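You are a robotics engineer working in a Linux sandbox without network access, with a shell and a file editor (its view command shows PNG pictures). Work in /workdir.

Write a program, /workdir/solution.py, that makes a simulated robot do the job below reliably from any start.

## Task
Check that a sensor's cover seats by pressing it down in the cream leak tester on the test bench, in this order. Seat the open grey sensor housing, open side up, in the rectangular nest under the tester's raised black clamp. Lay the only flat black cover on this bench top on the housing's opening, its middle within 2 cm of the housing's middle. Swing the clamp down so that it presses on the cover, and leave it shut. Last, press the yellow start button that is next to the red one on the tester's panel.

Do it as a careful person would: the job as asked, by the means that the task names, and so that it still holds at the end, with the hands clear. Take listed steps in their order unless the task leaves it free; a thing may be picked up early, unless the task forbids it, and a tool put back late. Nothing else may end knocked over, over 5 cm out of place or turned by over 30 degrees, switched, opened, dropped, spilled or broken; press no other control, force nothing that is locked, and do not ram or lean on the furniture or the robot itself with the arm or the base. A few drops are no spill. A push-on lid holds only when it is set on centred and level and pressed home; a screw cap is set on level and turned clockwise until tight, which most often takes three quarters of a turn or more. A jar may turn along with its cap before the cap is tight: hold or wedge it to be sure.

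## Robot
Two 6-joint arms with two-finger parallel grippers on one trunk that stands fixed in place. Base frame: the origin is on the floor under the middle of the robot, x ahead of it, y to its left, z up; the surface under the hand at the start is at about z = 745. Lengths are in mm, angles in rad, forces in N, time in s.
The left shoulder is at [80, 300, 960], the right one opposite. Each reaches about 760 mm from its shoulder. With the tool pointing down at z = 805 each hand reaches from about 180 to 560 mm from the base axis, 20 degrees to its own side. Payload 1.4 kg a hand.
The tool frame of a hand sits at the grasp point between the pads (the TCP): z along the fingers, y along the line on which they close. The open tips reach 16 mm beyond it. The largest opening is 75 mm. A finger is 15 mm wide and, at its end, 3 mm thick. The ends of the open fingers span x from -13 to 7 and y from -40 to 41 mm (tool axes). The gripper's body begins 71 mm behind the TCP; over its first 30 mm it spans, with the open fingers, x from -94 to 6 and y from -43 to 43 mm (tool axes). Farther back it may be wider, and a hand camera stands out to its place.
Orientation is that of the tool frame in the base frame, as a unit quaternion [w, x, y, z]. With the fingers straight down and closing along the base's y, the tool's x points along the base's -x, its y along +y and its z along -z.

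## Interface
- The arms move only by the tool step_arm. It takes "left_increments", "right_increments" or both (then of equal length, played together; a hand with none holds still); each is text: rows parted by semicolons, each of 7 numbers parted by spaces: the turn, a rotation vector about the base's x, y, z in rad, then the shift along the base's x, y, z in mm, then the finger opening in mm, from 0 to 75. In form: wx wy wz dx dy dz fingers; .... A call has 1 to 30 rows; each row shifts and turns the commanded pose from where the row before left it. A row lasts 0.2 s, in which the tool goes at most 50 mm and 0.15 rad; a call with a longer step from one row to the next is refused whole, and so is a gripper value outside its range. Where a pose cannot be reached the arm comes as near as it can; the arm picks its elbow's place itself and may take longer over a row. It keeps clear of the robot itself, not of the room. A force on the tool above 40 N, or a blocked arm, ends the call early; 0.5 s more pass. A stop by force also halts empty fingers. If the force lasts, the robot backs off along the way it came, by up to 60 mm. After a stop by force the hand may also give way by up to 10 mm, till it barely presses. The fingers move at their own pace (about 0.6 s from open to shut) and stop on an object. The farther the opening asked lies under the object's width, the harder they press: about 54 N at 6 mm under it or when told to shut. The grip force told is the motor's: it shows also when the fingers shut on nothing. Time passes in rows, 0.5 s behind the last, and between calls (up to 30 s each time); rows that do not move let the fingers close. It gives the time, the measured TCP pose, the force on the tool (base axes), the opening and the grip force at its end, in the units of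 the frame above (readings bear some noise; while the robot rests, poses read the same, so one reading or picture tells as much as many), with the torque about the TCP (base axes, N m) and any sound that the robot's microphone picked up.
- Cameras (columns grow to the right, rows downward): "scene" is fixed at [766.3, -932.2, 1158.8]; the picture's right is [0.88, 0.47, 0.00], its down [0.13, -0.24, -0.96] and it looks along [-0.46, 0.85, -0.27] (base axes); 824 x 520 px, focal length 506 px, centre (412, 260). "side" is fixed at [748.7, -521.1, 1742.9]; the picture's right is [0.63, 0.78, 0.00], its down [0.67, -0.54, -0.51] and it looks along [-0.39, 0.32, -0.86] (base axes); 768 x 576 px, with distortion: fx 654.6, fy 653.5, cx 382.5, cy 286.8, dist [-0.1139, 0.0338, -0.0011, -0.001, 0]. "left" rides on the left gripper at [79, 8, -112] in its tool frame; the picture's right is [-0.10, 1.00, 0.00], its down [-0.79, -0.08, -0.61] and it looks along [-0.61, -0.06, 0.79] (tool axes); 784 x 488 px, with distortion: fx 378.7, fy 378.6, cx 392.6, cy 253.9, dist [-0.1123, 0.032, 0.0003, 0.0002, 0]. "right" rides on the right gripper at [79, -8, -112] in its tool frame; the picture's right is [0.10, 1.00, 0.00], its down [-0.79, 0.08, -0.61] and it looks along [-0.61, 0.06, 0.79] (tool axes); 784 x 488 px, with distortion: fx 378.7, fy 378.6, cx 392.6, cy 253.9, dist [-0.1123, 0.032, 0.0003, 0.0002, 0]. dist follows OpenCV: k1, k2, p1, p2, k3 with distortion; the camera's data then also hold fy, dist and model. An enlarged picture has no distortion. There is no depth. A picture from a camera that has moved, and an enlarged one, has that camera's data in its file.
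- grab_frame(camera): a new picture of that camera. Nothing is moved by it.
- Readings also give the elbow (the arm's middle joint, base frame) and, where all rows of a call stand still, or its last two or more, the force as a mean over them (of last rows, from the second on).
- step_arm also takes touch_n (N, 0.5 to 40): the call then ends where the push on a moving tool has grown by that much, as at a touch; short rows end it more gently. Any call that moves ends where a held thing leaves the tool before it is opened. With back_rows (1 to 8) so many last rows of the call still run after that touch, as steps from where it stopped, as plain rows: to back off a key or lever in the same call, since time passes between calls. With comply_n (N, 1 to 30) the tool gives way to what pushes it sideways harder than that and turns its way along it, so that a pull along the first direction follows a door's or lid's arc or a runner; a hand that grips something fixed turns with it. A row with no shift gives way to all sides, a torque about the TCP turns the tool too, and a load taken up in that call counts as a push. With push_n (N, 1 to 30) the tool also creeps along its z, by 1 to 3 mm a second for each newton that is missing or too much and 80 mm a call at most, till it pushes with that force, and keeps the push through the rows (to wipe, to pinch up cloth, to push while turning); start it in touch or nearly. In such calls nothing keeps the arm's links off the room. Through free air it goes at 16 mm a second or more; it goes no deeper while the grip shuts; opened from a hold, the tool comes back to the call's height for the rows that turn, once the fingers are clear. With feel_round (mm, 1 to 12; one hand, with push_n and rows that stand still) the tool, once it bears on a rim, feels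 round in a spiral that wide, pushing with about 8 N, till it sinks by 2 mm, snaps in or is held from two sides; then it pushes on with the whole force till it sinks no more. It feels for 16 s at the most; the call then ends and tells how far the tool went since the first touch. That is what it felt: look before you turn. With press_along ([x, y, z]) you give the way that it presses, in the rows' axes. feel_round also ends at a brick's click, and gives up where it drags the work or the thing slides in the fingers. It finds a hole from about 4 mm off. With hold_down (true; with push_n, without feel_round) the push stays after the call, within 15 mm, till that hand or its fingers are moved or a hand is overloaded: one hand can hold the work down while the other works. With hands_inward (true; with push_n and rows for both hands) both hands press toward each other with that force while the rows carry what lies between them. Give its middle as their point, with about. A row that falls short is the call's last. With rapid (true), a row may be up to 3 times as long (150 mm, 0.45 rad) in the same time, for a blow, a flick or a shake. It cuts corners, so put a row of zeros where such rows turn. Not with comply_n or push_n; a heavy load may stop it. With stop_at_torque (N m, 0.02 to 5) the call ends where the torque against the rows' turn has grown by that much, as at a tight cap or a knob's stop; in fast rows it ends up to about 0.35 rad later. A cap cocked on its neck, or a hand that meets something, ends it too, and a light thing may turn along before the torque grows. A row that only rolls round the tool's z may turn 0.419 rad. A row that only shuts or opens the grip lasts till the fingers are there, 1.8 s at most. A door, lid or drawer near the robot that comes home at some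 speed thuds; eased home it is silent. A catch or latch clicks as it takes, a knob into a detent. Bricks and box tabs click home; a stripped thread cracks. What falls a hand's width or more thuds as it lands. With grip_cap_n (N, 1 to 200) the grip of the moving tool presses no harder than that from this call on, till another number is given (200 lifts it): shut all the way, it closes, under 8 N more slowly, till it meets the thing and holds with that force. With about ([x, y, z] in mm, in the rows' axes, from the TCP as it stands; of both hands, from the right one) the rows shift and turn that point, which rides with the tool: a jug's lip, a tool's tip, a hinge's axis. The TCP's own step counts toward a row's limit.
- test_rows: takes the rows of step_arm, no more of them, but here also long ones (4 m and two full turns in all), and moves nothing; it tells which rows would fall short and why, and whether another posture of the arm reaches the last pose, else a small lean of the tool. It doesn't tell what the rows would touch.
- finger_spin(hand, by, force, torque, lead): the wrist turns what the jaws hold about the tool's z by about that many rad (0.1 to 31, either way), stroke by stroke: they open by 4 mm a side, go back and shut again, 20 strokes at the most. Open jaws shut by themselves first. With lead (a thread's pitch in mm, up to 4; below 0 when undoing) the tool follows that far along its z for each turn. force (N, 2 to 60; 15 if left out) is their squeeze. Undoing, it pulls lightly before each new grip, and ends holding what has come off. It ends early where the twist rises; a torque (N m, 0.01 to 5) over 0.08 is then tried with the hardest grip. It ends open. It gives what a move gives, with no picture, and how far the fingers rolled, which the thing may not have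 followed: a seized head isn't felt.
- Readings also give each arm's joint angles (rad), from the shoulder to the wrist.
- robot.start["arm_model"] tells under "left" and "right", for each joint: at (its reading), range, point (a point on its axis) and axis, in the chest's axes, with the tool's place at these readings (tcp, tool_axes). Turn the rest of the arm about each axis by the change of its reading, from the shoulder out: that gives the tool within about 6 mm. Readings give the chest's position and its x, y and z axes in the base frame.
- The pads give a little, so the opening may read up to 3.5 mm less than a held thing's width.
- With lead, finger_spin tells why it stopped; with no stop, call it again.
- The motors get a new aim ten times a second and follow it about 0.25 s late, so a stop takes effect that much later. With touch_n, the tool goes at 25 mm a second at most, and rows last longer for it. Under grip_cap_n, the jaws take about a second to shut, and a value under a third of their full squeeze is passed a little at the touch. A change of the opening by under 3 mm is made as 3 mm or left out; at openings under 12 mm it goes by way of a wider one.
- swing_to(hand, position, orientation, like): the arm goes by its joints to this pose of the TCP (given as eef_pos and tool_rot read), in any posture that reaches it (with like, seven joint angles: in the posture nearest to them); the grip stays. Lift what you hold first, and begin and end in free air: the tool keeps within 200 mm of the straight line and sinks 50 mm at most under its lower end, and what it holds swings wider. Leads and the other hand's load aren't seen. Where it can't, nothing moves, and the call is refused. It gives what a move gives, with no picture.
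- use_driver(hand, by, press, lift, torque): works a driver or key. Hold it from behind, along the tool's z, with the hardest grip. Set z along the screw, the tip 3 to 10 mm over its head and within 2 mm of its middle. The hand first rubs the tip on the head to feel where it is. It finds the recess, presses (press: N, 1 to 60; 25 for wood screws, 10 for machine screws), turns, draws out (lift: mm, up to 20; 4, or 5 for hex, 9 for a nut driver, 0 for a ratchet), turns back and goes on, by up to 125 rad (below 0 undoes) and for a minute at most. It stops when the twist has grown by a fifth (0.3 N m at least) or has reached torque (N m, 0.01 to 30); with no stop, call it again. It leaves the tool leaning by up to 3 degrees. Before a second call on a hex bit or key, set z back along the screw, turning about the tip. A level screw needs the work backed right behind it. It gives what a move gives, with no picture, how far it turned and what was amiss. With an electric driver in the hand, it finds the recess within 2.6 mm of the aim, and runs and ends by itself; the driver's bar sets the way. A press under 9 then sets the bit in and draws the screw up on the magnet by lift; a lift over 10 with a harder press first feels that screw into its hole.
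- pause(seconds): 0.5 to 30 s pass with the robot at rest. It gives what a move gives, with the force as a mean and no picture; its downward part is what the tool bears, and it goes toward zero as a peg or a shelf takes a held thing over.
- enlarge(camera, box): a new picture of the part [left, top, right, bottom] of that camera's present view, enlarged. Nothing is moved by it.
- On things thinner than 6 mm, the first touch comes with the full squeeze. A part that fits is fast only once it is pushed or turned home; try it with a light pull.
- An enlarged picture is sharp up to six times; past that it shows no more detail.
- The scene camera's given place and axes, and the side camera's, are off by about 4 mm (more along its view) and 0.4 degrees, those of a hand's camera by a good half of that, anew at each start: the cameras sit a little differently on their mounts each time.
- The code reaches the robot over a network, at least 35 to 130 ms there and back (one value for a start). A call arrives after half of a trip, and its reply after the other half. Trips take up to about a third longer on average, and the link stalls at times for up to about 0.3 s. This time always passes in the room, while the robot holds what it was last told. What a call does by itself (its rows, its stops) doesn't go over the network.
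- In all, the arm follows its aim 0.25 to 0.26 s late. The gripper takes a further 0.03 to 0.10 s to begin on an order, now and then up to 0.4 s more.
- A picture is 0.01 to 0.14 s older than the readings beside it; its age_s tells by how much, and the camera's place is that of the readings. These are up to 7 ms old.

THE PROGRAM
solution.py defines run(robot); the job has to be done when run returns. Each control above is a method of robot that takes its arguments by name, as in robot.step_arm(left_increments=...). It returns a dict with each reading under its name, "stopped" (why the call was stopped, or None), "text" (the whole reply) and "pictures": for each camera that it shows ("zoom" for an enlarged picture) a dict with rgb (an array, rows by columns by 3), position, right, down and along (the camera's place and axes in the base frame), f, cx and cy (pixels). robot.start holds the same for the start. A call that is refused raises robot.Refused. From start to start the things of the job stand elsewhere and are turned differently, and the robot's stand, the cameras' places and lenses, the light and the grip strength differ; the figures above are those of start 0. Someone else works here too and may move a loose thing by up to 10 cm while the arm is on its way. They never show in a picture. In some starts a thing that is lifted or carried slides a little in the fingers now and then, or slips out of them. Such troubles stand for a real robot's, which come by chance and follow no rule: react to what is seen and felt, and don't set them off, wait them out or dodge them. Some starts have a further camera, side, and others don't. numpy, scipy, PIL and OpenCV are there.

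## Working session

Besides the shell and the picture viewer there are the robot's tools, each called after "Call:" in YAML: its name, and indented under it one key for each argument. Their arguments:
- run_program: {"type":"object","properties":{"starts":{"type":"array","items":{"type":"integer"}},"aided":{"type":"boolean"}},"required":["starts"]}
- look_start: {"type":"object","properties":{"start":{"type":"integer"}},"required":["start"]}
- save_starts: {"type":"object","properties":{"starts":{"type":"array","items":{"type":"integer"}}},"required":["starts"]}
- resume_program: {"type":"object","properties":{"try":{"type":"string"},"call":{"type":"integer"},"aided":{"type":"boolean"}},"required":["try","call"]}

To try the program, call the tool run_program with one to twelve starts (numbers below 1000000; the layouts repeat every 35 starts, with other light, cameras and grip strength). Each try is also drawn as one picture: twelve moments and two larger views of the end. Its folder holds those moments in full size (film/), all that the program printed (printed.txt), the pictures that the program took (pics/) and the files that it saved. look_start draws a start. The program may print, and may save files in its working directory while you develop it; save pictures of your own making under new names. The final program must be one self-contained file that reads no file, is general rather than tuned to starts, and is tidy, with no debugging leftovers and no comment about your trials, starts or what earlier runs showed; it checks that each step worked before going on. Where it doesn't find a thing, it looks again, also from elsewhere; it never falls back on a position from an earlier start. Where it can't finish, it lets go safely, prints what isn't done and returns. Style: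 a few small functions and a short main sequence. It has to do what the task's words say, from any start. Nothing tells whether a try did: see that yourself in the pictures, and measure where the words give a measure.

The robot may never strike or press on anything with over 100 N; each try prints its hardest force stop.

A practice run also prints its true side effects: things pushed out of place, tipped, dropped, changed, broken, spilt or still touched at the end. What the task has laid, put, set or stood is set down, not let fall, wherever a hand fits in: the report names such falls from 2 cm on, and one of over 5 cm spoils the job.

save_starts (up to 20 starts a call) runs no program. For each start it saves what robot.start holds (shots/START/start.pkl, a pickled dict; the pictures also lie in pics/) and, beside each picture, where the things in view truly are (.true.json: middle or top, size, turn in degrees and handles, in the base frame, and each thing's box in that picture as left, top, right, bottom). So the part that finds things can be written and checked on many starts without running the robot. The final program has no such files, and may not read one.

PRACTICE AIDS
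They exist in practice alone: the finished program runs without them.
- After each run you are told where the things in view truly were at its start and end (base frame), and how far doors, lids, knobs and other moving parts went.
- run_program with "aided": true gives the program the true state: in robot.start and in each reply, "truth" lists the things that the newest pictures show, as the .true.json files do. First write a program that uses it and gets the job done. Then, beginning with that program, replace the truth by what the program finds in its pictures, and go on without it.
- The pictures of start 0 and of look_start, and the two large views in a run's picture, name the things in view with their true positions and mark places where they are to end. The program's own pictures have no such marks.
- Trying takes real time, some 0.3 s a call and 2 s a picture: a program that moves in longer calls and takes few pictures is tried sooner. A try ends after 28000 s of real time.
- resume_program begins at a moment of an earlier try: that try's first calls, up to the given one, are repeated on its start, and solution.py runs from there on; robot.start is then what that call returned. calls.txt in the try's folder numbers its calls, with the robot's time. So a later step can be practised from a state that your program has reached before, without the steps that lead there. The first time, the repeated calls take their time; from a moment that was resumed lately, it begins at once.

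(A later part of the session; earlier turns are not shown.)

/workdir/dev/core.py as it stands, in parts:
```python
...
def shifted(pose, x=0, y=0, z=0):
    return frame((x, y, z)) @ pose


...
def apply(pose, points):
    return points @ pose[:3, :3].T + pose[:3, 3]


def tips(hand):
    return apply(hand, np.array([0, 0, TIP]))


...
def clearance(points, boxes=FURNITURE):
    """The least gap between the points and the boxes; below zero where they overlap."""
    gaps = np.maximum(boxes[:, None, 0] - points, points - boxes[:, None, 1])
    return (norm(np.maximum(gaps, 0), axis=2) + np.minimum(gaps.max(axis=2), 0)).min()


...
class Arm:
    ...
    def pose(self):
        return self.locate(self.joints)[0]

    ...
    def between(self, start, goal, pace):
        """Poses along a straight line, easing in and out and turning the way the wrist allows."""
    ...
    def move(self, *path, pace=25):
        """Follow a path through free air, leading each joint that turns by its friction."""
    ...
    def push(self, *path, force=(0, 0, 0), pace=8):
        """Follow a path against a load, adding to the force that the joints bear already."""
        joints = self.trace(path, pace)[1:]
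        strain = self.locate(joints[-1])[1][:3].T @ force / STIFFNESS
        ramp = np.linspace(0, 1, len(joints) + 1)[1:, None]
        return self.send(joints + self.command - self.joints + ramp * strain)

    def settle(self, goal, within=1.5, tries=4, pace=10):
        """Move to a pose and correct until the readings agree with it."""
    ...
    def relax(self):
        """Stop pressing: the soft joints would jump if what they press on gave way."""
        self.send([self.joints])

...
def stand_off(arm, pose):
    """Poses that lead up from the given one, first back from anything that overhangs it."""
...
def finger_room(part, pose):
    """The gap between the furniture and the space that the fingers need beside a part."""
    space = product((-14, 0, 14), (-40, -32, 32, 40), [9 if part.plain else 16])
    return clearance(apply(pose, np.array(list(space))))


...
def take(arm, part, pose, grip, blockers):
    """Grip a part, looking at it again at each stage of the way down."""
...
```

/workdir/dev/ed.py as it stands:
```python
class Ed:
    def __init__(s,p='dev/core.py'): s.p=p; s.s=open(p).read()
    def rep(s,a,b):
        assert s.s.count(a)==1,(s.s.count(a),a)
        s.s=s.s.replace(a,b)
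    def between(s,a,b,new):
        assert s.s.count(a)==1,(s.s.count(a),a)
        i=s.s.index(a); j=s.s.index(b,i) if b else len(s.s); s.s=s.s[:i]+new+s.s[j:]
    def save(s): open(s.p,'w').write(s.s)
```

View /workdir/dev/m1.png

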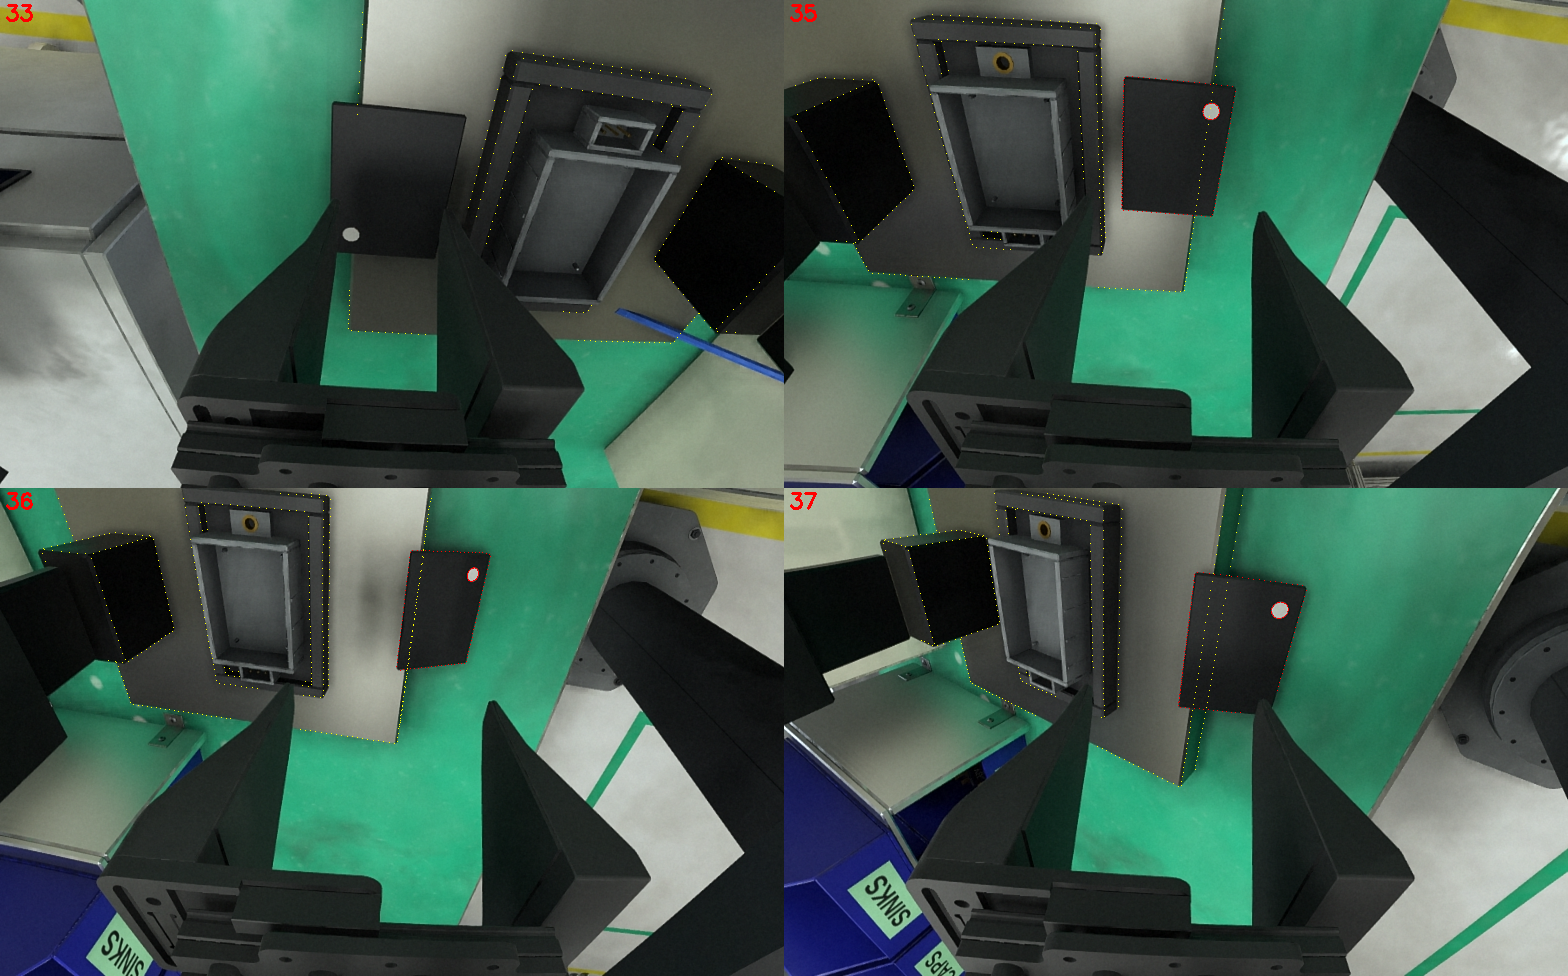

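```bash
cd /workdir && cat > /tmp/e3.py <<'EOF'
import sys; sys.path.insert(0,'dev')
from ed import Ed
e = Ed()
e.between('def finger_room(part, pose):','def take(arm, part','''def way_out(part, pose):
    """The sideways shift that a part needs before the fingers have room beside it."""
    space = np.array(list(product((-14, 0, 14), (-39, -32, 32, 39), [9 if part.plain else 16])))
    side = np.r_[pose[:2, 1], 0]
    if part.plain and abs(pose[2, 1]) > 0.2:        # a thin part that leans has to come down first
        return -20 * np.sign(pose[2, 1]) * side
    free = [far for far in range(-30, 31, 2) if clearance(apply(pose, space) + far * side) > 0]
    far = min(free, key=abs, default=0)
    return (far + 5 * np.sign(far)) * side


def drag(arm, part, pose, grip, shift):
    """Slide a part along with the shut fingertips: pressing on a flat one, inside a hollow one."""
    way = shift / norm(shift)
    x, y, _ = way * (0 if part.plain else 16)
    hand = shifted(pose @ grip, x, y, 3 - tips(grip)[2])
    arm.grip(0)
    arm.move(stand_off(arm, shifted(hand, z=30))[0], shifted(hand, z=30), pace=20)
    arm.settle(shifted(hand, z=25), 2)
    arm.settle(shifted(hand, z=-4 if part.plain else 10), 2, 3, pace=8)
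    goal = shifted(arm.pose, *shift)
    for _ in range(6):
        if not arm.push(goal, pace=4) or way @ (tips(goal) - tips(arm.pose)) < 2:
            break
    arm.relax()
    arm.settle(shifted(arm.pose, z=25), 3)


''')
e.rep('''    if finger_room(part, pose) < -1:
        drag(arm, part, pose, grip)
        return False
''','''    shift = way_out(part, pose)
    if shift.any():
        drag(arm, part, pose, grip, shift)
        return False
''')
e.rep('''    for _ in range(8):
        arm, grip, place = plan''','''    for _ in range(10):
        arm, grip, place = plan''')
e.save()
EOF
python3 /tmp/e3.py; cat dev/core.py dev/debug.py dev/inject.py > solution.py && python3 -c "import solution"
```

```text
(no output)
```

Call:
run_program:
  starts: [49,50,51,52,53,54]

```text
start 49: the program ran to its end; ended at 416 s after 228 calls; force stops 0; side effects: none; picture: runs/026_start49/film.png
truly, at the start (base frame, mm): sensor housing middle [402.0, 112.0, 756.0], turned -78.0 degrees; leak tester nest top [540.0, -150.0, 775.0], turned -90.0 degrees; cover middle [510.0, -302.0, 746.0], turned -133.0 degrees; leak tester clamp middle [613.0, -150.0, 900.0], turned to 85.0 degrees (shut 0.0, open 85.0); leak tester start button middle [723.0, -185.0, 995.0], slid to -0.0 (shut 0.0, open 5.0); pin press power switch middle [458.0, 315.0, 787.0], turned to 0.0 degrees (shut 0.0, open 90.0); pin press right start button middle [515.0, 300.0, 822.0], slid to -0.0 (shut 0.0, open 5.0); pin press ram middle [594.0, 395.0, 989.0], slid to -0.0 (shut 0.0, open 68.0); pin press left start button middle [515.0, 520.0, 822.0], slid to -0.0 (shut 0.0, open 5.0); capacitor middle [636.0, 212.0, 909.0], turned -89.0 degrees; connector pin row middle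 [667.0, 191.0, 774.0], slid to 0.0 (shut 0.0, open 6.0); parts bin middle [705.0, 191.0, 936.0], turned -90.0 degrees; leak tester power switch middle [718.0, -345.0, 990.0], turned to 90.0 degrees (shut 0.0, open 90.0); heat sink middle [645.0, 59.0, 900.0], turned -88.0 degrees; connector pin row middle [723.0, 190.0, 774.0], slid to 0.0 (shut 0.0, open 6.0); connector middle [723.0, 190.0, 759.0], turned -88.0 degrees
truly, at the end (base frame, mm): sensor housing middle [542.0, -150.0, 786.0], turned 90.0 degrees; leak tester nest top [540.0, -150.0, 775.0], turned -90.0 degrees; cover middle [539.0, -149.0, 798.0], turned -90.0 degrees; leak tester clamp middle [551.0, -150.0, 821.0], turned to 0.5 degrees (shut 0.0, open 85.0); leak tester start button middle [723.0, -185.0, 995.0], slid to -0.0 (shut 0.0, open 5.0); leak tester power switch middle [718.0, -345.0, 990.0], turned to 90.0 degrees (shut 0.0, open 90.0); pin press ram middle [594.0, 395.0, 989.0], slid to -0.0 (shut 0.0, open 68.0); heat sink middle [645.0, 59.0, 900.0], turned -88.0 degrees; parts bin middle [705.0, 59.0, 936.0], turned -90.0 degrees; pin press left start button middle [515.0, 520.0, 822.0], slid to -0.0 (shut 0.0, open 5.0); capacitor middle [636.0, 212.0, 909.0], turned -89.0 degrees; parts bin middle [722.0, 59.0, 795.0], turned -90.0 degrees; parts bin middle [705.0, 191.0, 936.0], turned -90.0 degrees; parts bin middle [722.0, 191.0, 795.0], turned -90.0 degrees; spare scanner middle [589.0, 657.0, 867.0], turned -90.0 degrees
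truly, parts that move: leak tester clamp turns from 0 (shut) to 85 (open) degrees: 85 at the start, 0.5 to 85 on the way, 0.5 at the end; leak tester start button slides from 0 (shut) to 5 (open) mm: -0 at the start, -0 to 5 on the way, -0 at the end; pin press power switch turns from 0 (shut) to 90 (open) degrees: 0 at the start, 0 to 0 on the way, 0 at the end; pin press right start button slides from 0 (shut) to 5 (open) mm: -0 at the start, -0 to -0 on the way, -0 at the end; pin press ram slides from 0 (shut) to 68 (open) mm: -0 at the start, -0 to -0 on the way, -0 at the end; pin press left start button slides from 0 (shut) to 5 (open) mm: -0 at the start, -0 to -0 on the way, -0 at the end; connector pin row slides from 0 (shut) to 6 (open) mm: 0 at the start, 0 to 0 on the way, 0 at the end; leak tester power switch turns from 0 (shut) to 90 (open) degrees: 90 at the start, 90 to 90 on the way, 90 at the end

start 50: the program ran to its end; ended at 397 s after 218 calls; force stops 0; side effects: none; picture: runs/026_start50/film.png
truly, at the start (base frame, mm): sensor housing middle [489.0, 219.0, 756.0], turned 46.0 degrees; leak tester nest top [540.0, -100.0, 775.0], turned -90.0 degrees; cover middle [380.0, -183.0, 746.0], turned -127.0 degrees; leak tester clamp middle [613.0, -100.0, 900.0], turned to 85.0 degrees (shut 0.0, open 85.0); leak tester start button middle [723.0, -135.0, 995.0], slid to -0.0 (shut 0.0, open 5.0); pin press power switch middle [458.0, 365.0, 787.0], turned to 0.0 degrees (shut 0.0, open 90.0); pin press right start button middle [515.0, 350.0, 822.0], slid to -0.0 (shut 0.0, open 5.0); capacitor middle [636.0, 218.0, 909.0], turned -88.0 degrees; connector pin row middle [625.0, 241.0, 774.0], slid to 0.0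 (shut 0.0, open 6.0); pin press ram middle [594.0, 445.0, 989.0], slid to -0.0 (shut 0.0, open 68.0); connector middle [625.0, 241.0, 759.0], turned -88.0 degrees; pin press left start button middle [515.0, 570.0, 822.0], slid to -0.0 (shut 0.0, open 5.0); connector pin row middle [681.0, 240.0, 774.0], slid to 0.0 (shut 0.0, open 6.0); heat sink middle [645.0, 109.0, 900.0], turned -88.0 degrees; relay middle [631.0, 132.0, 765.0], turned -92.0 degrees; connector middle [681.0, 240.0, 759.0], turned -88.0 degrees
truly, at the end (base frame, mm): sensor housing middle [539.0, -98.0, 786.0], turned 91.0 degrees; leak tester nest top [540.0, -100.0, 775.0], turned -90.0 degrees; cover middle [539.0, -96.0, 798.0], turned -89.0 degrees; leak tester clamp middle [551.0, -100.0, 821.0], turned to 0.5 degrees (shut 0.0, open 85.0); leak tester start button middle [723.0, -135.0, 995.0], slid to -0.0 (shut 0.0, open 5.0); pin press power switch middle [458.0, 365.0, 787.0], turned to 0.0 degrees (shut 0.0, open 90.0); pin press right start button middle [515.0, 350.0, 822.0], slid to -0.0 (shut 0.0, open 5.0); leak tester power switch middle [718.0, -295.0, 990.0], turned to 90.0 degrees (shut 0.0, open 90.0); heat sink middle [645.0, 109.0, 900.0], turned -88.0 degrees; pin press ram middle [594.0, 445.0, 989.0], slid to -0.0 (shut 0.0, open 68.0); parts bin middle [705.0, 109.0, 936.0], turned -90.0 degrees; heat sink middle [704.0, 108.0, 900.0], turned -90.0 degrees; capacitor middle [636.0, 218.0, 909.0], turned -88.0 degrees; heat sink middle [764.0, 109.0, 900.0], turned -91.0 degrees; relay middle [631.0, 85.0, 765.0], turned -91.0 degrees; parts bin middle [680.0, 109.0, 795.0], turned -90.0 degrees
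truly, parts that move: leak tester clamp turns from 0 (shut) to 85 (open) degrees: 85 at the start, 0.5 to 85 on the way, 0.5 at the end; leak tester start button slides from 0 (shut) to 5 (open) mm: -0 at the start, -0 to 5 on the way, -0 at the end; pin press power switch turns from 0 (shut) to 90 (open) degrees: 0 at the start, 0 to 0 on the way, 0 at the end; pin press right start button slides from 0 (shut) to 5 (open) mm: -0 at the start, -0 to -0 on the way, -0 at the end; connector pin row slides from 0 (shut) to 6 (open) mm: 0 at the start, 0 to 0 on the way, 0 at the end; pin press ram slides from 0 (shut) to 68 (open) mm: -0 at the start, -0 to -0 on the way, -0 at the end; pin press left start button slides from 0 (shut) to 5 (open) mm: -0 at the start, -0 to -0 on the way, -0 at the end; leak tester power switch turns from 0 (shut) to 90 (open) degrees: 90 at the start, 90 to 90 on the way, 90 at the end

start 51: the program ran to its end; ended at 629 s after 369 calls; force stops 1, the hardest at 46 N; side effects: none; picture: runs/026_start51/film.png
truly, at the start (base frame, mm): sensor housing middle [393.0, 142.0, 756.0], turned -7.0 degrees; leak tester nest top [540.0, -150.0, 775.0], turned -90.0 degrees; cover middle [365.0, -345.0, 746.0], turned 7.0 degrees; leak tester clamp middle [613.0, -150.0, 900.0], turned to 85.0 degrees (shut 0.0, open 85.0); leak tester start button middle [723.0, -185.0, 995.0], slid to -0.0 (shut 0.0, open 5.0); pin press power switch middle [458.0, 315.0, 787.0], turned to 0.0 degrees (shut 0.0, open 90.0); pin press right start button middle [515.0, 300.0, 822.0], slid to -0.0 (shut 0.0, open 5.0); pin press ram middle [594.0, 395.0, 989.0], slid to -0.0 (shut 0.0, open 68.0); pin press left start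 button middle [515.0, 520.0, 822.0], slid to -0.0 (shut 0.0, open 5.0); capacitor middle [636.0, 212.0, 909.0], turned -89.0 degrees; connector pin row middle [618.0, 191.0, 774.0], slid to 0.0 (shut 0.0, open 6.0); capacitor middle [636.0, 168.0, 909.0], turned -88.0 degrees; connector middle [618.0, 191.0, 759.0], turned -88.0 degrees; capacitor middle [682.0, 212.0, 909.0], turned -88.0 degrees; connector pin row middle [674.0, 190.0, 774.0], slid to 0.0 (shut 0.0, open 6.0); parts bin middle [673.0, 191.0, 795.0], turned -90.0 degrees
truly, at the end (base frame, mm): sensor housing middle [542.0, -149.0, 786.0], turned 91.0 degrees; leak tester nest top [540.0, -150.0, 775.0], turned -90.0 degrees; cover middle [539.0, -147.0, 798.0], turned -90.0 degrees; leak tester clamp middle [551.0, -150.0, 821.0], turned to 0.5 degrees (shut 0.0, open 85.0); leak tester start button middle [723.0, -185.0, 995.0], slid to -0.0 (shut 0.0, open 5.0); pin press power switch middle [458.0, 315.0, 787.0], turned to 0.0 degrees (shut 0.0, open 90.0); pin press right start button middle [515.0, 300.0, 822.0], slid to -0.0 (shut 0.0, open 5.0); leak tester power switch middle [718.0, -345.0, 990.0], turned to 90.0 degrees (shut 0.0, open 90.0); pin press ram middle [594.0, 395.0, 989.0], slid to -0.0 (shut 0.0, open 68.0); heat sink middle [645.0, 59.0, 900.0], turned -88.0 degrees; parts bin middle [705.0, 59.0, 936.0], turned -90.0 degrees; heat sink middle [704.0, 58.0, 900.0], turned -90.0 degrees; pin press left start button middle [515.0, 520.0, 822.0], slid to -0.0 (shut 0.0, open 5.0); capacitor middle [636.0, 212.0, 909.0], turned -89.0 degrees; capacitor middle [636.0, 168.0, 909.0], turned -88.0 degrees; heat sink middle [764.0, 59.0, 900.0], turned -91.0 degrees
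truly, parts that move: leak tester clamp turns from 0 (shut) to 85 (open) degrees: 85 at the start, 0.5 to 85 on the way, 0.5 at the end; leak tester start button slides from 0 (shut) to 5 (open) mm: -0 at the start, -0 to 5 on the way, -0 at the end; pin press power switch turns from 0 (shut) to 90 (open) degrees: 0 at the start, 0 to 0 on the way, 0 at the end; pin press right start button slides from 0 (shut) to 5 (open) mm: -0 at the start, -0 to -0 on the way, -0 at the end; pin press ram slides from 0 (shut) to 68 (open) mm: -0 at the start, -0 to -0 on the way, -0 at the end; pin press left start button slides from 0 (shut) to 5 (open) mm: -0 at the start, -0 to -0 on the way, -0 at the end; connector pin row slides from 0 (shut) to 6 (open) mm: 0 at the start, 0 to 0 on the way, 0 at the end; leak tester power switch turns from 0 (shut) to 90 (open) degrees: 90 at the start, 90 to 90 on the way, 90 at the end

start 52: the program ran to its end; ended at 296 s after 182 calls; force stops 1, the hardest at 43 N; side effects: none; picture: runs/026_start52/film.png
truly, at the start (base frame, mm): sensor housing middle [420.0, 8.0, 756.0], turned -166.0 degrees; leak tester nest top [540.0, -150.0, 775.0], turned -90.0 degrees; cover middle [398.0, -382.0, 746.0], turned -49.0 degrees; leak tester clamp middle [613.0, -150.0, 900.0], turned to 85.0 degrees (shut 0.0, open 85.0); leak tester start button middle [723.0, -185.0, 995.0], slid to -0.0 (shut 0.0, open 5.0); pin press power switch middle [458.0, 315.0, 787.0], turned to 0.0 degrees (shut 0.0, open 90.0); pin press right start button middle [515.0, 300.0, 822.0], slid to -0.0 (shut 0.0, open 5.0); pin press ram middle [594.0, 395.0, 989.0], slid to -0.0 (shut 0.0, open 68.0); connector pin row middle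 [596.0, 191.0, 774.0], slid to 0.0 (shut 0.0, open 6.0); capacitor middle [636.0, 212.0, 909.0], turned -89.0 degrees; pin press left start button middle [515.0, 520.0, 822.0], slid to -0.0 (shut 0.0, open 5.0); connector middle [596.0, 191.0, 759.0], turned -88.0 degrees; capacitor middle [636.0, 168.0, 909.0], turned -88.0 degrees; capacitor middle [682.0, 212.0, 909.0], turned -88.0 degrees; connector pin row middle [652.0, 190.0, 774.0], slid to 0.0 (shut 0.0, open 6.0); parts bin middle [651.0, 191.0, 795.0], turned -90.0 degrees
truly, at the end (base frame, mm): sensor housing middle [536.0, -149.0, 786.0], turned 90.0 degrees; leak tester nest top [540.0, -150.0, 775.0], turned -90.0 degrees; cover middle [543.0, -146.0, 798.0], turned -91.0 degrees; leak tester clamp middle [551.0, -150.0, 821.0], turned to 0.5 degrees (shut 0.0, open 85.0); leak tester start button middle [723.0, -185.0, 995.0], slid to -0.0 (shut 0.0, open 5.0); pin press power switch middle [458.0, 315.0, 787.0], turned to 0.0 degrees (shut 0.0, open 90.0); pin press right start button middle [515.0, 300.0, 822.0], slid to -0.0 (shut 0.0, open 5.0); leak tester power switch middle [718.0, -345.0, 990.0], turned to 90.0 degrees (shut 0.0, open 90.0); pin press ram middle [594.0, 395.0, 989.0], slid to -0.0 (shut 0.0, open 68.0); connector pin row middle [596.0, 191.0, 774.0], slid to 0.0 (shut 0.0, open 6.0); capacitor middle [636.0, 212.0, 909.0], turned -89.0 degrees; pin press left start button middle [515.0, 520.0, 822.0], slid to -0.0 (shut 0.0, open 5.0); connector middle [596.0, 191.0, 759.0], turned -88.0 degrees; heat sink middle [645.0, 59.0, 900.0], turned -88.0 degrees; capacitor middle [636.0, 168.0, 909.0], turned -88.0 degrees; parts bin middle [705.0, 59.0, 936.0], turned -90.0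 degrees
truly, parts that move: leak tester clamp turns from 0 (shut) to 85 (open) degrees: 85 at the start, 0.5 to 85 on the way, 0.5 at the end; leak tester start button slides from 0 (shut) to 5 (open) mm: -0 at the start, -0 to 5 on the way, -0 at the end; pin press power switch turns from 0 (shut) to 90 (open) degrees: 0 at the start, 0 to 0 on the way, 0 at the end; pin press right start button slides from 0 (shut) to 5 (open) mm: -0 at the start, -0 to -0 on the way, -0 at the end; pin press ram slides from 0 (shut) to 68 (open) mm: -0 at the start, -0 to -0 on the way, -0 at the end; connector pin row slides from 0 (shut) to 6 (open) mm: 0 at the start, 0 to 0 on the way, 0 at the end; pin press left start button slides from 0 (shut) to 5 (open) mm: -0 at the start, -0 to -0 on the way, -0 at the end; leak tester power switch turns from 0 (shut) to 90 (open) degrees: 90 at the start, 90 to 90 on the way, 90 at the end

start 53: the program ran to its end; ended at 305 s after 181 calls; force stops 0; side effects: none; picture: runs/026_start53/film.png
truly, at the start (base frame, mm): sensor housing middle [398.0, 130.0, 756.0], turned -150.0 degrees; leak tester nest top [490.0, -150.0, 775.0], turned -90.0 degrees; cover middle [396.0, -394.0, 746.0], turned 59.0 degrees; leak tester clamp middle [563.0, -150.0, 900.0], turned to 85.0 degrees (shut 0.0, open 85.0); leak tester start button middle [673.0, -185.0, 995.0], slid to -0.0 (shut 0.0, open 5.0); pin press power switch middle [408.0, 315.0, 787.0], turned to 0.0 degrees (shut 0.0, open 90.0); pin press right start button middle [465.0, 300.0, 822.0], slid to -0.0 (shut 0.0, open 5.0); pin press ram middle [544.0, 395.0, 989.0], slid to -0.0 (shut 0.0, open 68.0); connector pin row middle [536.0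, 191.0, 774.0], slid to 0.0 (shut 0.0, open 6.0); pin press left start button middle [465.0, 520.0, 822.0], slid to -0.0 (shut 0.0, open 5.0); connector middle [536.0, 191.0, 759.0], turned -88.0 degrees; leak tester power switch middle [668.0, -345.0, 990.0], turned to 90.0 degrees (shut 0.0, open 90.0); capacitor middle [586.0, 212.0, 909.0], turned -89.0 degrees; capacitor middle [586.0, 168.0, 909.0], turned -88.0 degrees; connector pin row middle [592.0, 190.0, 774.0], slid to 0.0 (shut 0.0, open 6.0); connector middle [592.0, 190.0, 759.0], turned -88.0 degrees
truly, at the end (base frame, mm): sensor housing middle [488.0, -152.0, 786.0], turned 90.0 degrees; leak tester nest top [490.0, -150.0, 775.0], turned -90.0 degrees; cover middle [486.0, -153.0, 798.0], turned 89.0 degrees; leak tester clamp middle [501.0, -150.0, 821.0], turned to 0.5 degrees (shut 0.0, open 85.0); leak tester start button middle [673.0, -185.0, 995.0], slid to -0.0 (shut 0.0, open 5.0); pin press power switch middle [408.0, 315.0, 787.0], turned to 0.0 degrees (shut 0.0, open 90.0); leak tester power switch middle [668.0, -345.0, 990.0], turned to 90.0 degrees (shut 0.0, open 90.0); pin press right start button middle [465.0, 300.0, 822.0], slid to -0.0 (shut 0.0, open 5.0); heat sink middle [595.0, 59.0, 900.0], turned -88.0 degrees; parts bin middle [655.0, 59.0, 936.0], turned -90.0 degrees; heat sink middle [654.0, 58.0, 900.0], turned -90.0 degrees; pin press ram middle [544.0, 395.0, 989.0], slid to -0.0 (shut 0.0, open 68.0); pin press left start button middle [465.0, 520.0, 822.0], slid to -0.0 (shut 0.0, open 5.0); heat sink middle [714.0, 59.0, 900.0], turned -91.0 degrees; relay middle [542.0, 35.0, 765.0], turned -91.0 degrees; connector pin row middle [536.0, 191.0, 774.0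], slid to 0.0 (shut 0.0, open 6.0)
truly, parts that move: leak tester clamp turns from 0 (shut) to 85 (open) degrees: 85 at the start, 0.5 to 85 on the way, 0.5 at the end; leak tester start button slides from 0 (shut) to 5 (open) mm: -0 at the start, -0 to 5 on the way, -0 at the end; pin press power switch turns from 0 (shut) to 90 (open) degrees: 0 at the start, 0 to 0 on the way, 0 at the end; pin press right start button slides from 0 (shut) to 5 (open) mm: -0 at the start, -0 to -0 on the way, -0 at the end; pin press ram slides from 0 (shut) to 68 (open) mm: -0 at the start, -0 to -0 on the way, -0 at the end; connector pin row slides from 0 (shut) to 6 (open) mm: 0 at the start, 0 to 0 on the way, 0 at the end; pin press left start button slides from 0 (shut) to 5 (open) mm: -0 at the start, -0 to -0 on the way, -0 at the end; leak tester power switch turns from 0 (shut) to 90 (open) degrees: 90 at the start, 90 to 90 on the way, 90 at the end

start 54: the program ran to its end; ended at 372 s after 194 calls; force stops 0; side effects: none; picture: runs/026_start54/film.png
truly, at the start (base frame, mm): sensor housing middle [423.0, 170.0, 756.0], turned -27.0 degrees; leak tester nest top [540.0, -100.0, 775.0], turned -90.0 degrees; cover middle [493.0, -396.0, 746.0], turned -97.0 degrees; leak tester clamp middle [613.0, -100.0, 900.0], turned to 85.0 degrees (shut 0.0, open 85.0); leak tester start button middle [723.0, -135.0, 995.0], slid to -0.0 (shut 0.0, open 5.0); pin press power switch middle [458.0, 365.0, 787.0], turned to 0.0 degrees (shut 0.0, open 90.0); pin press right start button middle [515.0, 350.0, 822.0], slid to -0.0 (shut 0.0, open 5.0); capacitor middle [636.0, 262.0, 909.0], turned -89.0 degrees; connector pin row middle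 [627.0, 241.0, 774.0], slid to 0.0 (shut 0.0, open 6.0); pin press ram middle [594.0, 445.0, 989.0], slid to -0.0 (shut 0.0, open 68.0); connector middle [627.0, 241.0, 759.0], turned -88.0 degrees; capacitor middle [682.0, 262.0, 909.0], turned -88.0 degrees; pin press left start button middle [515.0, 570.0, 822.0], slid to -0.0 (shut 0.0, open 5.0); heat sink middle [645.0, 109.0, 900.0], turned -88.0 degrees; connector pin row middle [683.0, 240.0, 774.0], slid to 0.0 (shut 0.0, open 6.0); relay middle [633.0, 132.0, 765.0], turned -92.0 degrees
truly, at the end (base frame, mm): sensor housing middle [542.0, -101.0, 786.0], turned 89.0 degrees; leak tester nest top [540.0, -100.0, 775.0], turned -90.0 degrees; cover middle [421.0, -201.0, 758.0], turned 128.0 degrees; leak tester clamp middle [613.0, -100.0, 900.0], turned to 84.9 degrees (shut 0.0, open 85.0); leak tester start button middle [723.0, -135.0, 995.0], slid to -0.0 (shut 0.0, open 5.0); pin press power switch middle [458.0, 365.0, 787.0], turned to 0.0 degrees (shut 0.0, open 90.0); pin press right start button middle [515.0, 350.0, 822.0], slid to -0.0 (shut 0.0, open 5.0); capacitor middle [636.0, 262.0, 909.0], turned -89.0 degrees; pin press ram middle [594.0, 445.0, 989.0], slid to -0.0 (shut 0.0, open 68.0); connector pin row middle [627.0, 241.0, 774.0], slid to 0.0 (shut 0.0, open 6.0); connector middle [627.0, 241.0, 759.0], turned -88.0 degrees; capacitor middle [682.0, 262.0, 909.0], turned -88.0 degrees; pin press left start button middle [515.0, 570.0, 822.0], slid to -0.0 (shut 0.0, open 5.0); leak tester power switch middle [718.0, -295.0, 990.0], turned to 90.0 degrees (shut 0.0, open 90.0); heat sink middle [645.0, 109.0, 900.0], turned -88.0 degrees; parts bin middle [705.0, 241.0, 936.0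], turned -90.0 degrees
truly, parts that move: leak tester clamp turns from 0 (shut) to 85 (open) degrees: 85 at the start, 84.9 to 85 on the way, 84.9 at the end; leak tester start button slides from 0 (shut) to 5 (open) mm: -0 at the start, -0 to -0 on the way, -0 at the end; pin press power switch turns from 0 (shut) to 90 (open) degrees: 0 at the start, 0 to 0 on the way, 0 at the end; pin press right start button slides from 0 (shut) to 5 (open) mm: -0 at the start, -0 to -0 on the way, -0 at the end; connector pin row slides from 0 (shut) to 6 (open) mm: 0 at the start, 0 to 0 on the way, 0 at the end; pin press ram slides from 0 (shut) to 68 (open) mm: -0 at the start, -0 to -0 on the way, -0 at the end; pin press left start button slides from 0 (shut) to 5 (open) mm: -0 at the start, -0 to -0 on the way, -0 at the end; leak tester power switch turns from 0 (shut) to 90 (open) degrees: 90 at the start, 90 to 90 on the way, 90 at the end
Stopped because the cover would not stay in its place. Not done: lay the cover on it, shut the clamp, press start.
```

```bash
cd /workdir; cp dev/core.py dev/core_v7.py; python3 dev/sm.py 026; grep -H "^DROP [hc]\|stopped in" runs/026_*/trace.txt | cut -c1-130; awk '/DROP cover/{f=1} f' runs/026_start54/trace.txt | grep -v "^     move\|^     push\|lies_at\|None q\|let_go\|plan\|>> search" | sed -e 's/ corr .*//' -e 's/\[\[housing.*//' | cut -c1-150 | head -50
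```

```text
026_start49 Tlh(-139,264,0)4 P3 Trh(-146,173,-1)4 P2! Trh(-47,-2,34)4 P5 s1 Trc(-30,-153,-0 p0)4 P1! Trc(-74,2,25 p0)1! Trc(-74,2,25 p0)4 P3 C B
026_start50 Tlh(-53,321,1 p10)4 P3 Trh(-112,176,3 p10)4 P2! Trh(-48,-0,34)4 P4 Trc(-161,-84,0 p0)4 P1! Trc(-124,-20,3 p0)1! Trc(-135,-22,8 p0)4 P4 C B
026_start51 Trh(-148,294,1 p10)2! Tlh(-108,327,3)4 P3 Trh(-101,212,-1)4 P1! s1 Trh(-107,127,14)4 P3 Trc(-175,-197,-1 p0)4 P1! Trc(-120,-81,7 p0)1! Trc(-120,-81,7 p0)1! Trc(-140,-88,3 p0)4 P5 212 stopped in row 7 (right hand): the force on the tool passe Trc(-60,-0,27 p0)1! Trc(-60,-0,27 p0)1! Trc(-60,-0,27 p0)1! Trc(-80,-2,24 p0)4 P9 C B
026_start52 Trh(-121,158,0)4 P1! s1 Trh(-118,152,-1)4 P3 Trc(-142,-232,-0 p1)4 P2! Trc(-14,7,57 p1)5! Trc(-14,7,57 p1)4 P6 145 stopped in row 8 (right hand): the force on the tool passe C B
026_start53 Tlh(-92,282,-1)4 P3 Trh(-108,242,-2)4 P1! Trh(-110,55,12)4 P3 Trc(-94,-245,-1 p0)4 P1! Trc(-78,-5,25 p0)4 P4 C B
026_start54 Tlh(-117,271,0)4 P3 Trh(-108,174,-4 p10)4 P3 Trc(-46,-297,-1 p1)4 P1! Trc(-111,-95,13 p1)1! Trc(-118,-101,12 p1)1! Trc(-118,-101,12 p1)1! Trc(-118,-101,12 p1)1! Trc(-118,-101,12 p1)1! Trc(-118,-101,12 p1)1! Trc(-118,-101,12 p1)1! Trc(-118,-101,12 p1)1! Trc(-118,-101,12 p1)1!
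runs/026_start49/trace.txt:DROP housing (-54.1 -1.1 44.4 | yaw -90.5 tilt 0.4)
runs/026_start49/trace.txt:DROP cover (-74.7 1.9 45.1 | yaw -89.9 tilt 0.7)
runs/026_start50/trace.txt:DROP housing (-47.8 -0.8 46.5 | yaw 89.8 tilt 0.5)
runs/026_start50/trace.txt:DROP cover (-89.3 -12.6 44.5 | yaw -67.2 tilt 0.8)
runs/026_start51/trace.txt:DROP housing (-92.6 120.2 44.1 | yaw -73.4 tilt 0.3)
runs/026_start51/trace.txt:DROP cover (-112.0 -74.1 46.5 | yaw 127.0 tilt 0.6)
runs/026_start51/trace.txt:  !! call 212 stopped in row 7 (right hand): the force on the tool passed its limit at 46 N (the readin
runs/026_start52/trace.txt:DROP housing (-118.6 147.2 43.0 | yaw 4.8 tilt 0.2)
runs/026_start52/trace.txt:DROP cover (-12.2 2.5 63.1 | yaw 89.1 tilt 0.8)
runs/026_start52/trace.txt:  !! call 145 stopped in row 8 (right hand): the force on the tool passed its limit at 43 N (the readin
runs/026_start53/trace.txt:DROP housing (-85.2 57.1 44.8 | yaw 102.4 tilt 0.4)
runs/026_start53/trace.txt:DROP cover (-78.1 -5.1 45.0 | yaw -90.7 tilt 0.6)
runs/026_start54/trace.txt:DROP housing (-38.6 -1.1 46.2 | yaw -90.4 tilt 0.2)
runs/026_start54/trace.txt:DROP cover (-101.3 -87.9 42.9 | yaw -40.2 tilt 0.1)
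DROP cover (-101.3 -87.9 42.9 | yaw -40.2 tilt 0.1)
  look v23 right (-75.9 4.2 64.1 | yaw -90.4 tilt 2.5) fix q 0.81
<< put -> False 32.9s
  look v24 right (-75.0 4.3 133.4 | yaw -90.4 tilt 2.8) fix q 0.80
    match cover (-110.6 -94.8 12.8 | yaw -38.7 tilt 23.0) q 0.89 in tool [-98.6 -40.7 119.4]
    match cover (-110.5 -94.5 13.2 | yaw -38.8 tilt 22.9) q 0.86 in tool [-98.4 -40.7 119.1]
   find v24 cover -> (-110.6 -94.8 12.8 | yaw -38.7 tilt 23.0) 1.8s
<< search -> (-110.6 -94.8 12.8 | yaw -38.7 tilt 23.0) 1.8s
>> take right cover (-110.6 -94.8 12.8 | yaw -38.7 tilt 23.0) (-0.0 0.0 17.0 | yaw -0.0 tilt 0.0) 
  look v25 right (-119.1 -96.5 90.6 | yaw -38.4 tilt 22.6) fix q 0.73
    match cover (-108.2 -91.6 15.7 | yaw -41.0 tilt 18.2) q 0.97 in tool [16.8 -9.1 73.4]
>> drag right cover (-108.2 -91.6 15.7 | yaw -41.0 tilt 18.2) (-0.0 0.0 17.0 | yaw -0.0 tilt 0.0) [-12.7 -14.7  -0. ]
<< drag -> None 29.8s
<< take -> False 47.4s
  look v26 right (-137.5 -116.7 121.5 | yaw -41.7 tilt 16.0) fix q 0.83
    match cover (-117.7 -100.9 12.2 | yaw -51.4 tilt 25.2) q 0.92 in tool [ 18.    3.  110.7]
<< search -> (-117.7 -100.9 12.2 | yaw -51.4 tilt 25.2) 
>> take right cover (-117.7 -100.9 12.2 | yaw -51.4 tilt 25.2) (-0.0 0.0 17.0 | yaw -0.0 tilt 0.0) 
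  look v27 right (-122.2 -106.1 92.6 | yaw -51.4 tilt 25.2) fix q 0.81
<< take -> False 11.9s
  look v28 right (-121.0 -106.4 136.4 | yaw -51.3 tilt 25.5) fix q 0.83
<< search -> (-117.7 -100.9 12.2 | yaw -51.4 tilt 25.2) 
>> take right cover (-117.7 -100.9 12.2 | yaw -51.4 tilt 25.2) (-0.0 0.0 17.0 | yaw -0.0 tilt 0.0) 
  look v29 right (-122.3 -105.9 93.3 | yaw -51.3 tilt 25.4) fix q 0.83
<< take -> False 10.3s
  look v30 right (-123.6 -106.0 133.9 | yaw -51.4 tilt 25.1) fix q 0.83
<< search -> (-117.7 -100.9 12.2 | yaw -51.4 tilt 25.2) 
>> take right cover (-117.7 -100.9 12.2 | yaw -51.4 tilt 25.2) (-0.0 0.0 17.0 | yaw -0.0 tilt 0.0) 
  look v31 right (-123.4 -105.6 93.0 | yaw -51.6 tilt 25.1) fix q 0.83
<< take -> False 11.1s
  look v32 right (-123.1 -106.1 136.7 | yaw -51.6 tilt 25.3) fix q 0.85
<< search -> (-117.7 -100.9 12.2 | yaw -51.4 tilt 25.2) 
>> take right cover (-117.7 -100.9 12.2 | yaw -51.4 tilt 25.2) (-0.0 0.0 17.0 | yaw -0.0 tilt 0.0) 
  look v33 right (-123.3 -106.0 94.0 | yaw -51.6 tilt 25.4) fix q 0.81
<< take -> False 10.6s
  look v34 right (-122.7 -106.3 137.3 | yaw -51.4 tilt 25.8) fix q 0.85
<< search -> (-117.7 -100.9 12.2 | yaw -51.4 tilt 25.2) 
>> take right cover (-117.7 -100.9 12.2 | yaw -51.4 tilt 25.2) (-0.0 0.0 17.0 | yaw -0.0 tilt 0.0) 
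  look v35 right (-125.7 -106.3 89.5 | yaw -51.7 tilt 24.9) fix q 0.82
    match cover (-117.4 -101.1 11.8 | yaw -51.3 tilt 25.3) q 0.95 in tool [ -2.7 -23.9  74.5]
>> drag right cover (-117.4 -101.1 11.8 | yaw -51.3 tilt 25.3) (-0.0 0.0 17.0 | yaw -0.0 tilt 0.0) [-14.1 -11.3  -0. ]
<< drag -> None 27.2s
<< take -> False 37.4s
  look v36 right (-145.3 -118.7 120.8 | yaw -51.4 tilt 24.0) fix q 0.85
<< search -> (-117.7 -100.9 12.2 | yaw -51.4 tilt 25.2) 
>> take right cover (-117.7 -100.9 12.2 | yaw -51.4 tilt 25.2) (-0.0 0.0 17.0 | yaw -0.0 tilt 0.0) 
  look v37 right (-123.3 -106.2 94.6 | yaw -51.6 tilt 25.7) fix q 0.82
<< take -> False 8.8s
  look v38 right (-121.4 -105.9 137.4 | yaw -51.4 tilt 26.1) fix q 0.86
<< search -> (-117.7 -100.9 12.2 | yaw -51.4 tilt 25.2) 
```

```bash
cd /workdir && grep -n -B32 -A12 "stopped in" runs/026_start51/trace.txt | sed -e 's/ corr .*//' -e 's/\[\[housing.*//' | cut -c1-170; echo =========; grep -n -B34 -A8 "stopped in" runs/026_start52/trace.txt | sed -e 's/ corr .*//' -e 's/\[\[housing.*//' | cut -c1-170
```

```text
306-     move r 1 (-139.3 -87.7 15.0 | yaw 111.5 tilt 0.9) err [ 0.  -0.  -4.5] 0.4 F [-0. -1. 10.] w 63.8 t 351.6
307-  look v41 right (-140.3 -87.0 19.2 | yaw 111.6 tilt 1.0) fix q 0.79
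308-    match cover (-139.1 -87.6 1.5 | yaw 111.4 tilt 1.1) q 0.97 in tool [ 0.7 -0.8 17.7]
309-     move r 1 (-143.7 -89.3 33.6 | yaw 111.4 tilt 1.2) err [ 0.6 -0.7  2.6] 0.6 F [ 1.  1. -2.] w 51.0 t 355.0
310-  look v42 right (-144.1 -88.0 30.3 | yaw 111.9 tilt 1.3) fix q 0.87
311-    match cover (-144.5 -87.7 12.2 | yaw 111.6 tilt 1.8) q 0.98 in tool [-0.7 -0.  18.1]
312-<< take -> True 47.2s
313->> put right (0.7 -0.4 52.5 | yaw -89.8 tilt 0.5) 
314-     move r 1 (-144.1 -88.0 64.1 | yaw 111.9 tilt 1.3) err [-0.8  0.4 -0.2] 0.1 F [ 0.  0. -3.] w 51.0 t 357.6
315-     move r 2 (-74.6 0.7 64.1 | yaw -89.6 tilt 1.9) err [-0.6 -0.9  0.3] 0.3 F [-5. -1.  0.] w 51.0 t 369.4
316-  look v43 right (-74.6 3.1 64.2 | yaw -89.6 tilt 2.2) fix q 0.88
317-     move r 1 (-74.6 0.7 80.6 | yaw -89.6 tilt 1.9) err [0.5 2.  3.8] 0.4 F [-2. -0. -3.] w 51.0 t 371.2
318-     move r 1 (-74.6 0.7 80.6 | yaw -89.6 tilt 1.9) err [-1.3  0.7 -0.1] 0.3 F [-1.  1. -2.] w 51.0 t 372.4
319-     move r 1 (0.4 0.7 80.6 | yaw -89.6 tilt 1.9) err [-0.5 -0.8 -1. ] 0.0 F [-6. -1.  0.] w 51.0 t 374.8
320->> steer right (0.7 -0.4 59.5 | yaw -89.8 tilt 0.5) 2 
321-     move r 1 (0.4 0.7 77.6 | yaw -89.6 tilt 1.9) err [-0.8  0.1 -1.2] 0.1 F [-2. -0.  2.] w 51.0 t 375.9
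322-  look v44 right (1.2 0.6 79.4 | yaw -89.5 tilt 1.5) fix q 0.82
323-<< steer -> True 4.3s
324->> steer right (0.7 -0.4 52.5 | yaw -89.8 tilt 0.5) 3.50 
325-     move r 1 (0.4 0.7 68.6 | yaw -89.6 tilt 1.9) err [-0.7 -1.4 -4.6] 0.7 F [9. 2. 4.] w 51.0 t 377.7
326-     move r 1 (0.4 0.7 68.6 | yaw -89.6 tilt 1.9) err [ 0.1 -2.4 -4.5] 1.0 F [6. 1. 5.] w 51.0 t 378.8
327-     move r 1 (0.4 0.7 68.6 | yaw -89.6 tilt 1.9) err [-4.5 -1.1 -4.3] 1.1 F [-8. -1.  2.] w 51.0 t 380.0
328-  look v45 right (5.5 1.1 73.2 | yaw -89.6 tilt 2.2) fix q 0.78
329-     move r 1 (0.4 0.7 68.6 | yaw -89.6 tilt 1.9) err [-5.5 -1.6 -5.1] 1.3 F [1. 0. 4.] w 51.0 t 381.5
330-     move r 1 (0.4 0.7 68.6 | yaw -89.6 tilt 1.9) err [-5.1 -1.5 -5. ] 1.6 F [-10.  -2.   4.] w 51.0 t 382.7
331-     move r 1 (0.4 0.7 68.6 | yaw -89.6 tilt 1.9) err [-4.6 -2.6 -4.6] 1.2 F [-4. -1.  5.] w 51.0 t 383.9
332-  look v46 right (5.6 1.8 73.4 | yaw -90.0 tilt 2.4) fix q 0.72
333-     move r 1 (0.4 0.7 68.6 | yaw -89.6 tilt 1.9) err [-5.3 -1.1 -5.2] 1.4 F [ 4. -0.  8.] w 51.0 t 385.5
334-  look v47 right (5.3 1.8 73.4 | yaw -90.1 tilt 2.5) fix q 0.74
335-<< steer -> True 29.7s
336-<< put -> True 86.6s
337->> let_go right cover
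338:  !! call 212 stopped in row 7 (right hand): the force on the tool passed its limit at 46 N (the readings are from after the stop); the commanded pose is now the meas
339-     move r 1 (3.4 2.6 83.7 | yaw -90.2 tilt 9.3) err [ 7.3 -3.4 11.8] 7.3 F [ 1. -1.  0.] w 63.0 t 390.7
340-     move r 2 (-26.6 2.6 135.8 | yaw -90.2 tilt 9.3) err [ 1.7 -0.9  4.6] 0.6 F [-0. -0. -2.] w 60.0 t 393.9
341-<< let_go -> None 17.8s
342-  look v48 right (-28.5 3.4 130.0 | yaw -89.8 tilt 9.0) fix q 0.78
343->> search [right, left] cover v48 
344-    match cover None q 0.00 in tool None
345-    match cover None q 0.00 in tool None
346-    match cover (-60.0 -0.2 26.9 | yaw -89.6 tilt 16.8) q 0.98 in tool [ -1.6 -47.1  97.1]
347-   find v48 cover -> (-60.0 -0.2 26.9 | yaw -89.6 tilt 16.8) 
348-<< search -> (-60.0 -0.2 26.9 | yaw -89.6 tilt 16.8) 
349-   lies_at (-60.0 -0.2 26.9 | yaw -89.6 tilt 16.8) (0.7 -0.4 52.5 | yaw -89.8 tilt 0.5) 7 -> False 
350-   plan [right, left] cover (-60.0 -0.2 26.9 | yaw -89.6 tilt 16.8) (0.7 -0.4 52.5 | yaw -89.8 tilt 0.5) -> [right, (0.0 -0.0 17.0 | yaw 180.0 tilt 0.0), (0.7 -0.4 52
=========
195-    match cover (-12.2 5.6 53.3 | yaw 90.1 tilt 1.0) q 0.94 in tool [ 0.4 -0.  15.8]
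196-     move r 1 (-12.1 4.9 84.1 | yaw -89.7 tilt 1.3) err [0.2 0.1 3.5] 0.6 F [ 4.  1. -2.] w 50.9 t 201.7
197-  look v33 right (-12.5 4.7 79.4 | yaw -89.7 tilt 1.5) fix q 0.86
198-<< take -> True 30.5s
199->> put right (3.6 0.8 52.4 | yaw 89.2 tilt 0.7) 
200-     move r 1 (-12.5 4.7 79.4 | yaw -89.7 tilt 1.5) err [0. 0. 0.] 0.0 F [ 3.  1. -1.] w 50.9 t 203.4
201-     move r 1 (-71.4 1.0 63.0 | yaw -90.8 tilt 0.7) err [-0.3 -0.3  1.7] 0.3 F [ 6.  1. -2.] w 50.9 t 205.6
202-  look v34 right (-71.4 0.2 62.4 | yaw -91.1 tilt 0.8) fix q 0.94
203-     move r 1 (-71.4 1.0 79.4 | yaw -90.8 tilt 0.7) err [-0.2 -0.1 -0.8] 0.2 F [ 0. -1. -2.] w 50.9 t 207.5
204-     move r 1 (3.6 1.0 79.4 | yaw -90.8 tilt 0.7) err [ 1.6 -2.2 -1.3] 0.4 F [-8. -2. -0.] w 50.9 t 209.9
205->> steer right (3.6 0.8 59.4 | yaw 89.2 tilt 0.7) 2 
206-     move r 1 (3.6 1.0 76.4 | yaw -90.8 tilt 0.7) err [ 1.1  0.2 -0.6] 0.6 F [5. 2. 1.] w 50.9 t 211.1
207-  look v35 right (2.6 3.2 76.6 | yaw -90.3 tilt 1.2) fix q 0.82
208-     move r 1 (3.6 1.0 76.4 | yaw -90.8 tilt 0.7) err [-2.9  0.6  5.1] 0.3 F [ 9.  2. -1.] w 50.9 t 212.8
209-     move r 1 (3.6 1.0 76.4 | yaw -90.8 tilt 0.7) err [1.1 1.5 3.3] 0.1 F [ 6.  2. -0.] w 50.9 t 214.0
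210-     move r 1 (3.6 1.0 76.4 | yaw -90.8 tilt 0.7) err [ 0.7  0.3 -3.2] 0.2 F [-2. -1. -4.] w 50.9 t 215.2
211-  look v36 right (3.5 -1.1 78.8 | yaw -91.0 tilt 0.7) fix q 0.84
212-     move r 1 (3.6 1.0 76.4 | yaw -90.8 tilt 0.7) err [ 0.2  1.2 -3.2] 0.4 F [ 2.  0. -1.] w 50.9 t 216.8
213-     move r 1 (3.6 1.0 76.4 | yaw -90.8 tilt 0.7) err [-0.2  0.7 -2.2] 0.3 F [4. 1. 0.] w 50.9 t 218.0
214-     move r 1 (3.6 1.0 76.4 | yaw -90.8 tilt 0.7) err [ 0.1  0.3 -2.1] 0.1 F [ 2.  0. -0.] w 50.9 t 219.2
215-  look v37 right (3.9 -0.9 79.4 | yaw -91.1 tilt 0.8) fix q 0.80
216-     move r 1 (3.6 1.0 76.4 | yaw -90.8 tilt 0.7) err [-0.6  1.8 -2. ] 0.3 F [-0. -2.  1.] w 50.9 t 220.9
217-     move r 1 (3.6 1.0 76.4 | yaw -90.8 tilt 0.7) err [-1.2 -0.8 -0.4] 0.4 F [ 2. -0.  1.] w 50.9 t 222.1
218-     move r 1 (3.6 1.0 76.4 | yaw -90.8 tilt 0.7) err [-1.6 -1.5  2.4] 0.6 F [3. 0. 0.] w 50.9 t 223.3
219-  look v38 right (5.6 2.7 75.1 | yaw -90.8 tilt 0.7) fix q 0.79
220-<< steer -> True 41.2s
221->> steer right (3.6 0.8 52.4 | yaw 89.2 tilt 0.7) 3.50 
222-     move r 1 (3.6 1.0 67.4 | yaw -90.8 tilt 0.7) err [-2.8 -1.9 -3.8] 1.0 F [6. 1. 2.] w 50.9 t 225.2
223-     move r 1 (3.6 1.0 67.4 | yaw -90.8 tilt 0.7) err [-1.6 -0.6 -3.3] 0.7 F [2. 1. 2.] w 50.9 t 226.4
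224-     move r 1 (3.6 1.0 67.4 | yaw -90.8 tilt 0.7) err [-0.3 -2.  -3.1] 0.5 F [-3. -1.  1.] w 50.9 t 227.6
225-  look v39 right (4.1 3.0 70.4 | yaw -90.5 tilt 1.1) fix q 0.84
226-<< steer -> True 13.0s
227-<< put -> True 77.1s
228->> let_go right cover
229:  !! call 145 stopped in row 8 (right hand): the force on the tool passed its limit at 43 N (the readings are from after the stop); the commanded pose is now the meas
230-     move r 1 (4.7 1.9 83.1 | yaw -90.7 tilt 8.4) err [ 1.2 -1.8  8.6] 6.1 F [-2. -0. -1.] w 60.0 t 233.5
231-     move r 2 (-25.3 1.9 135.8 | yaw -90.7 tilt 8.4) err [0.8 1.6 4.3] 0.7 F [-2. -0. -2.] w 60.0 t 236.7
232-<< let_go -> None 20.8s
233-  look v40 right (-26.9 1.4 132.2 | yaw -90.7 tilt 7.9) fix q 0.82
234->> search [right, left] cover v40 
235-<< search -> (3.6 0.8 52.4 | yaw 89.2 tilt 0.7) 
236-   lies_at (3.6 0.8 52.4 | yaw 89.2 tilt 0.7) (3.6 0.8 52.4 | yaw -90.8 tilt 0.7) 7 -> True 
237-<< bring -> (3.6 0.8 52.4 | yaw 89.2 tilt 0.7) 271.5s
```

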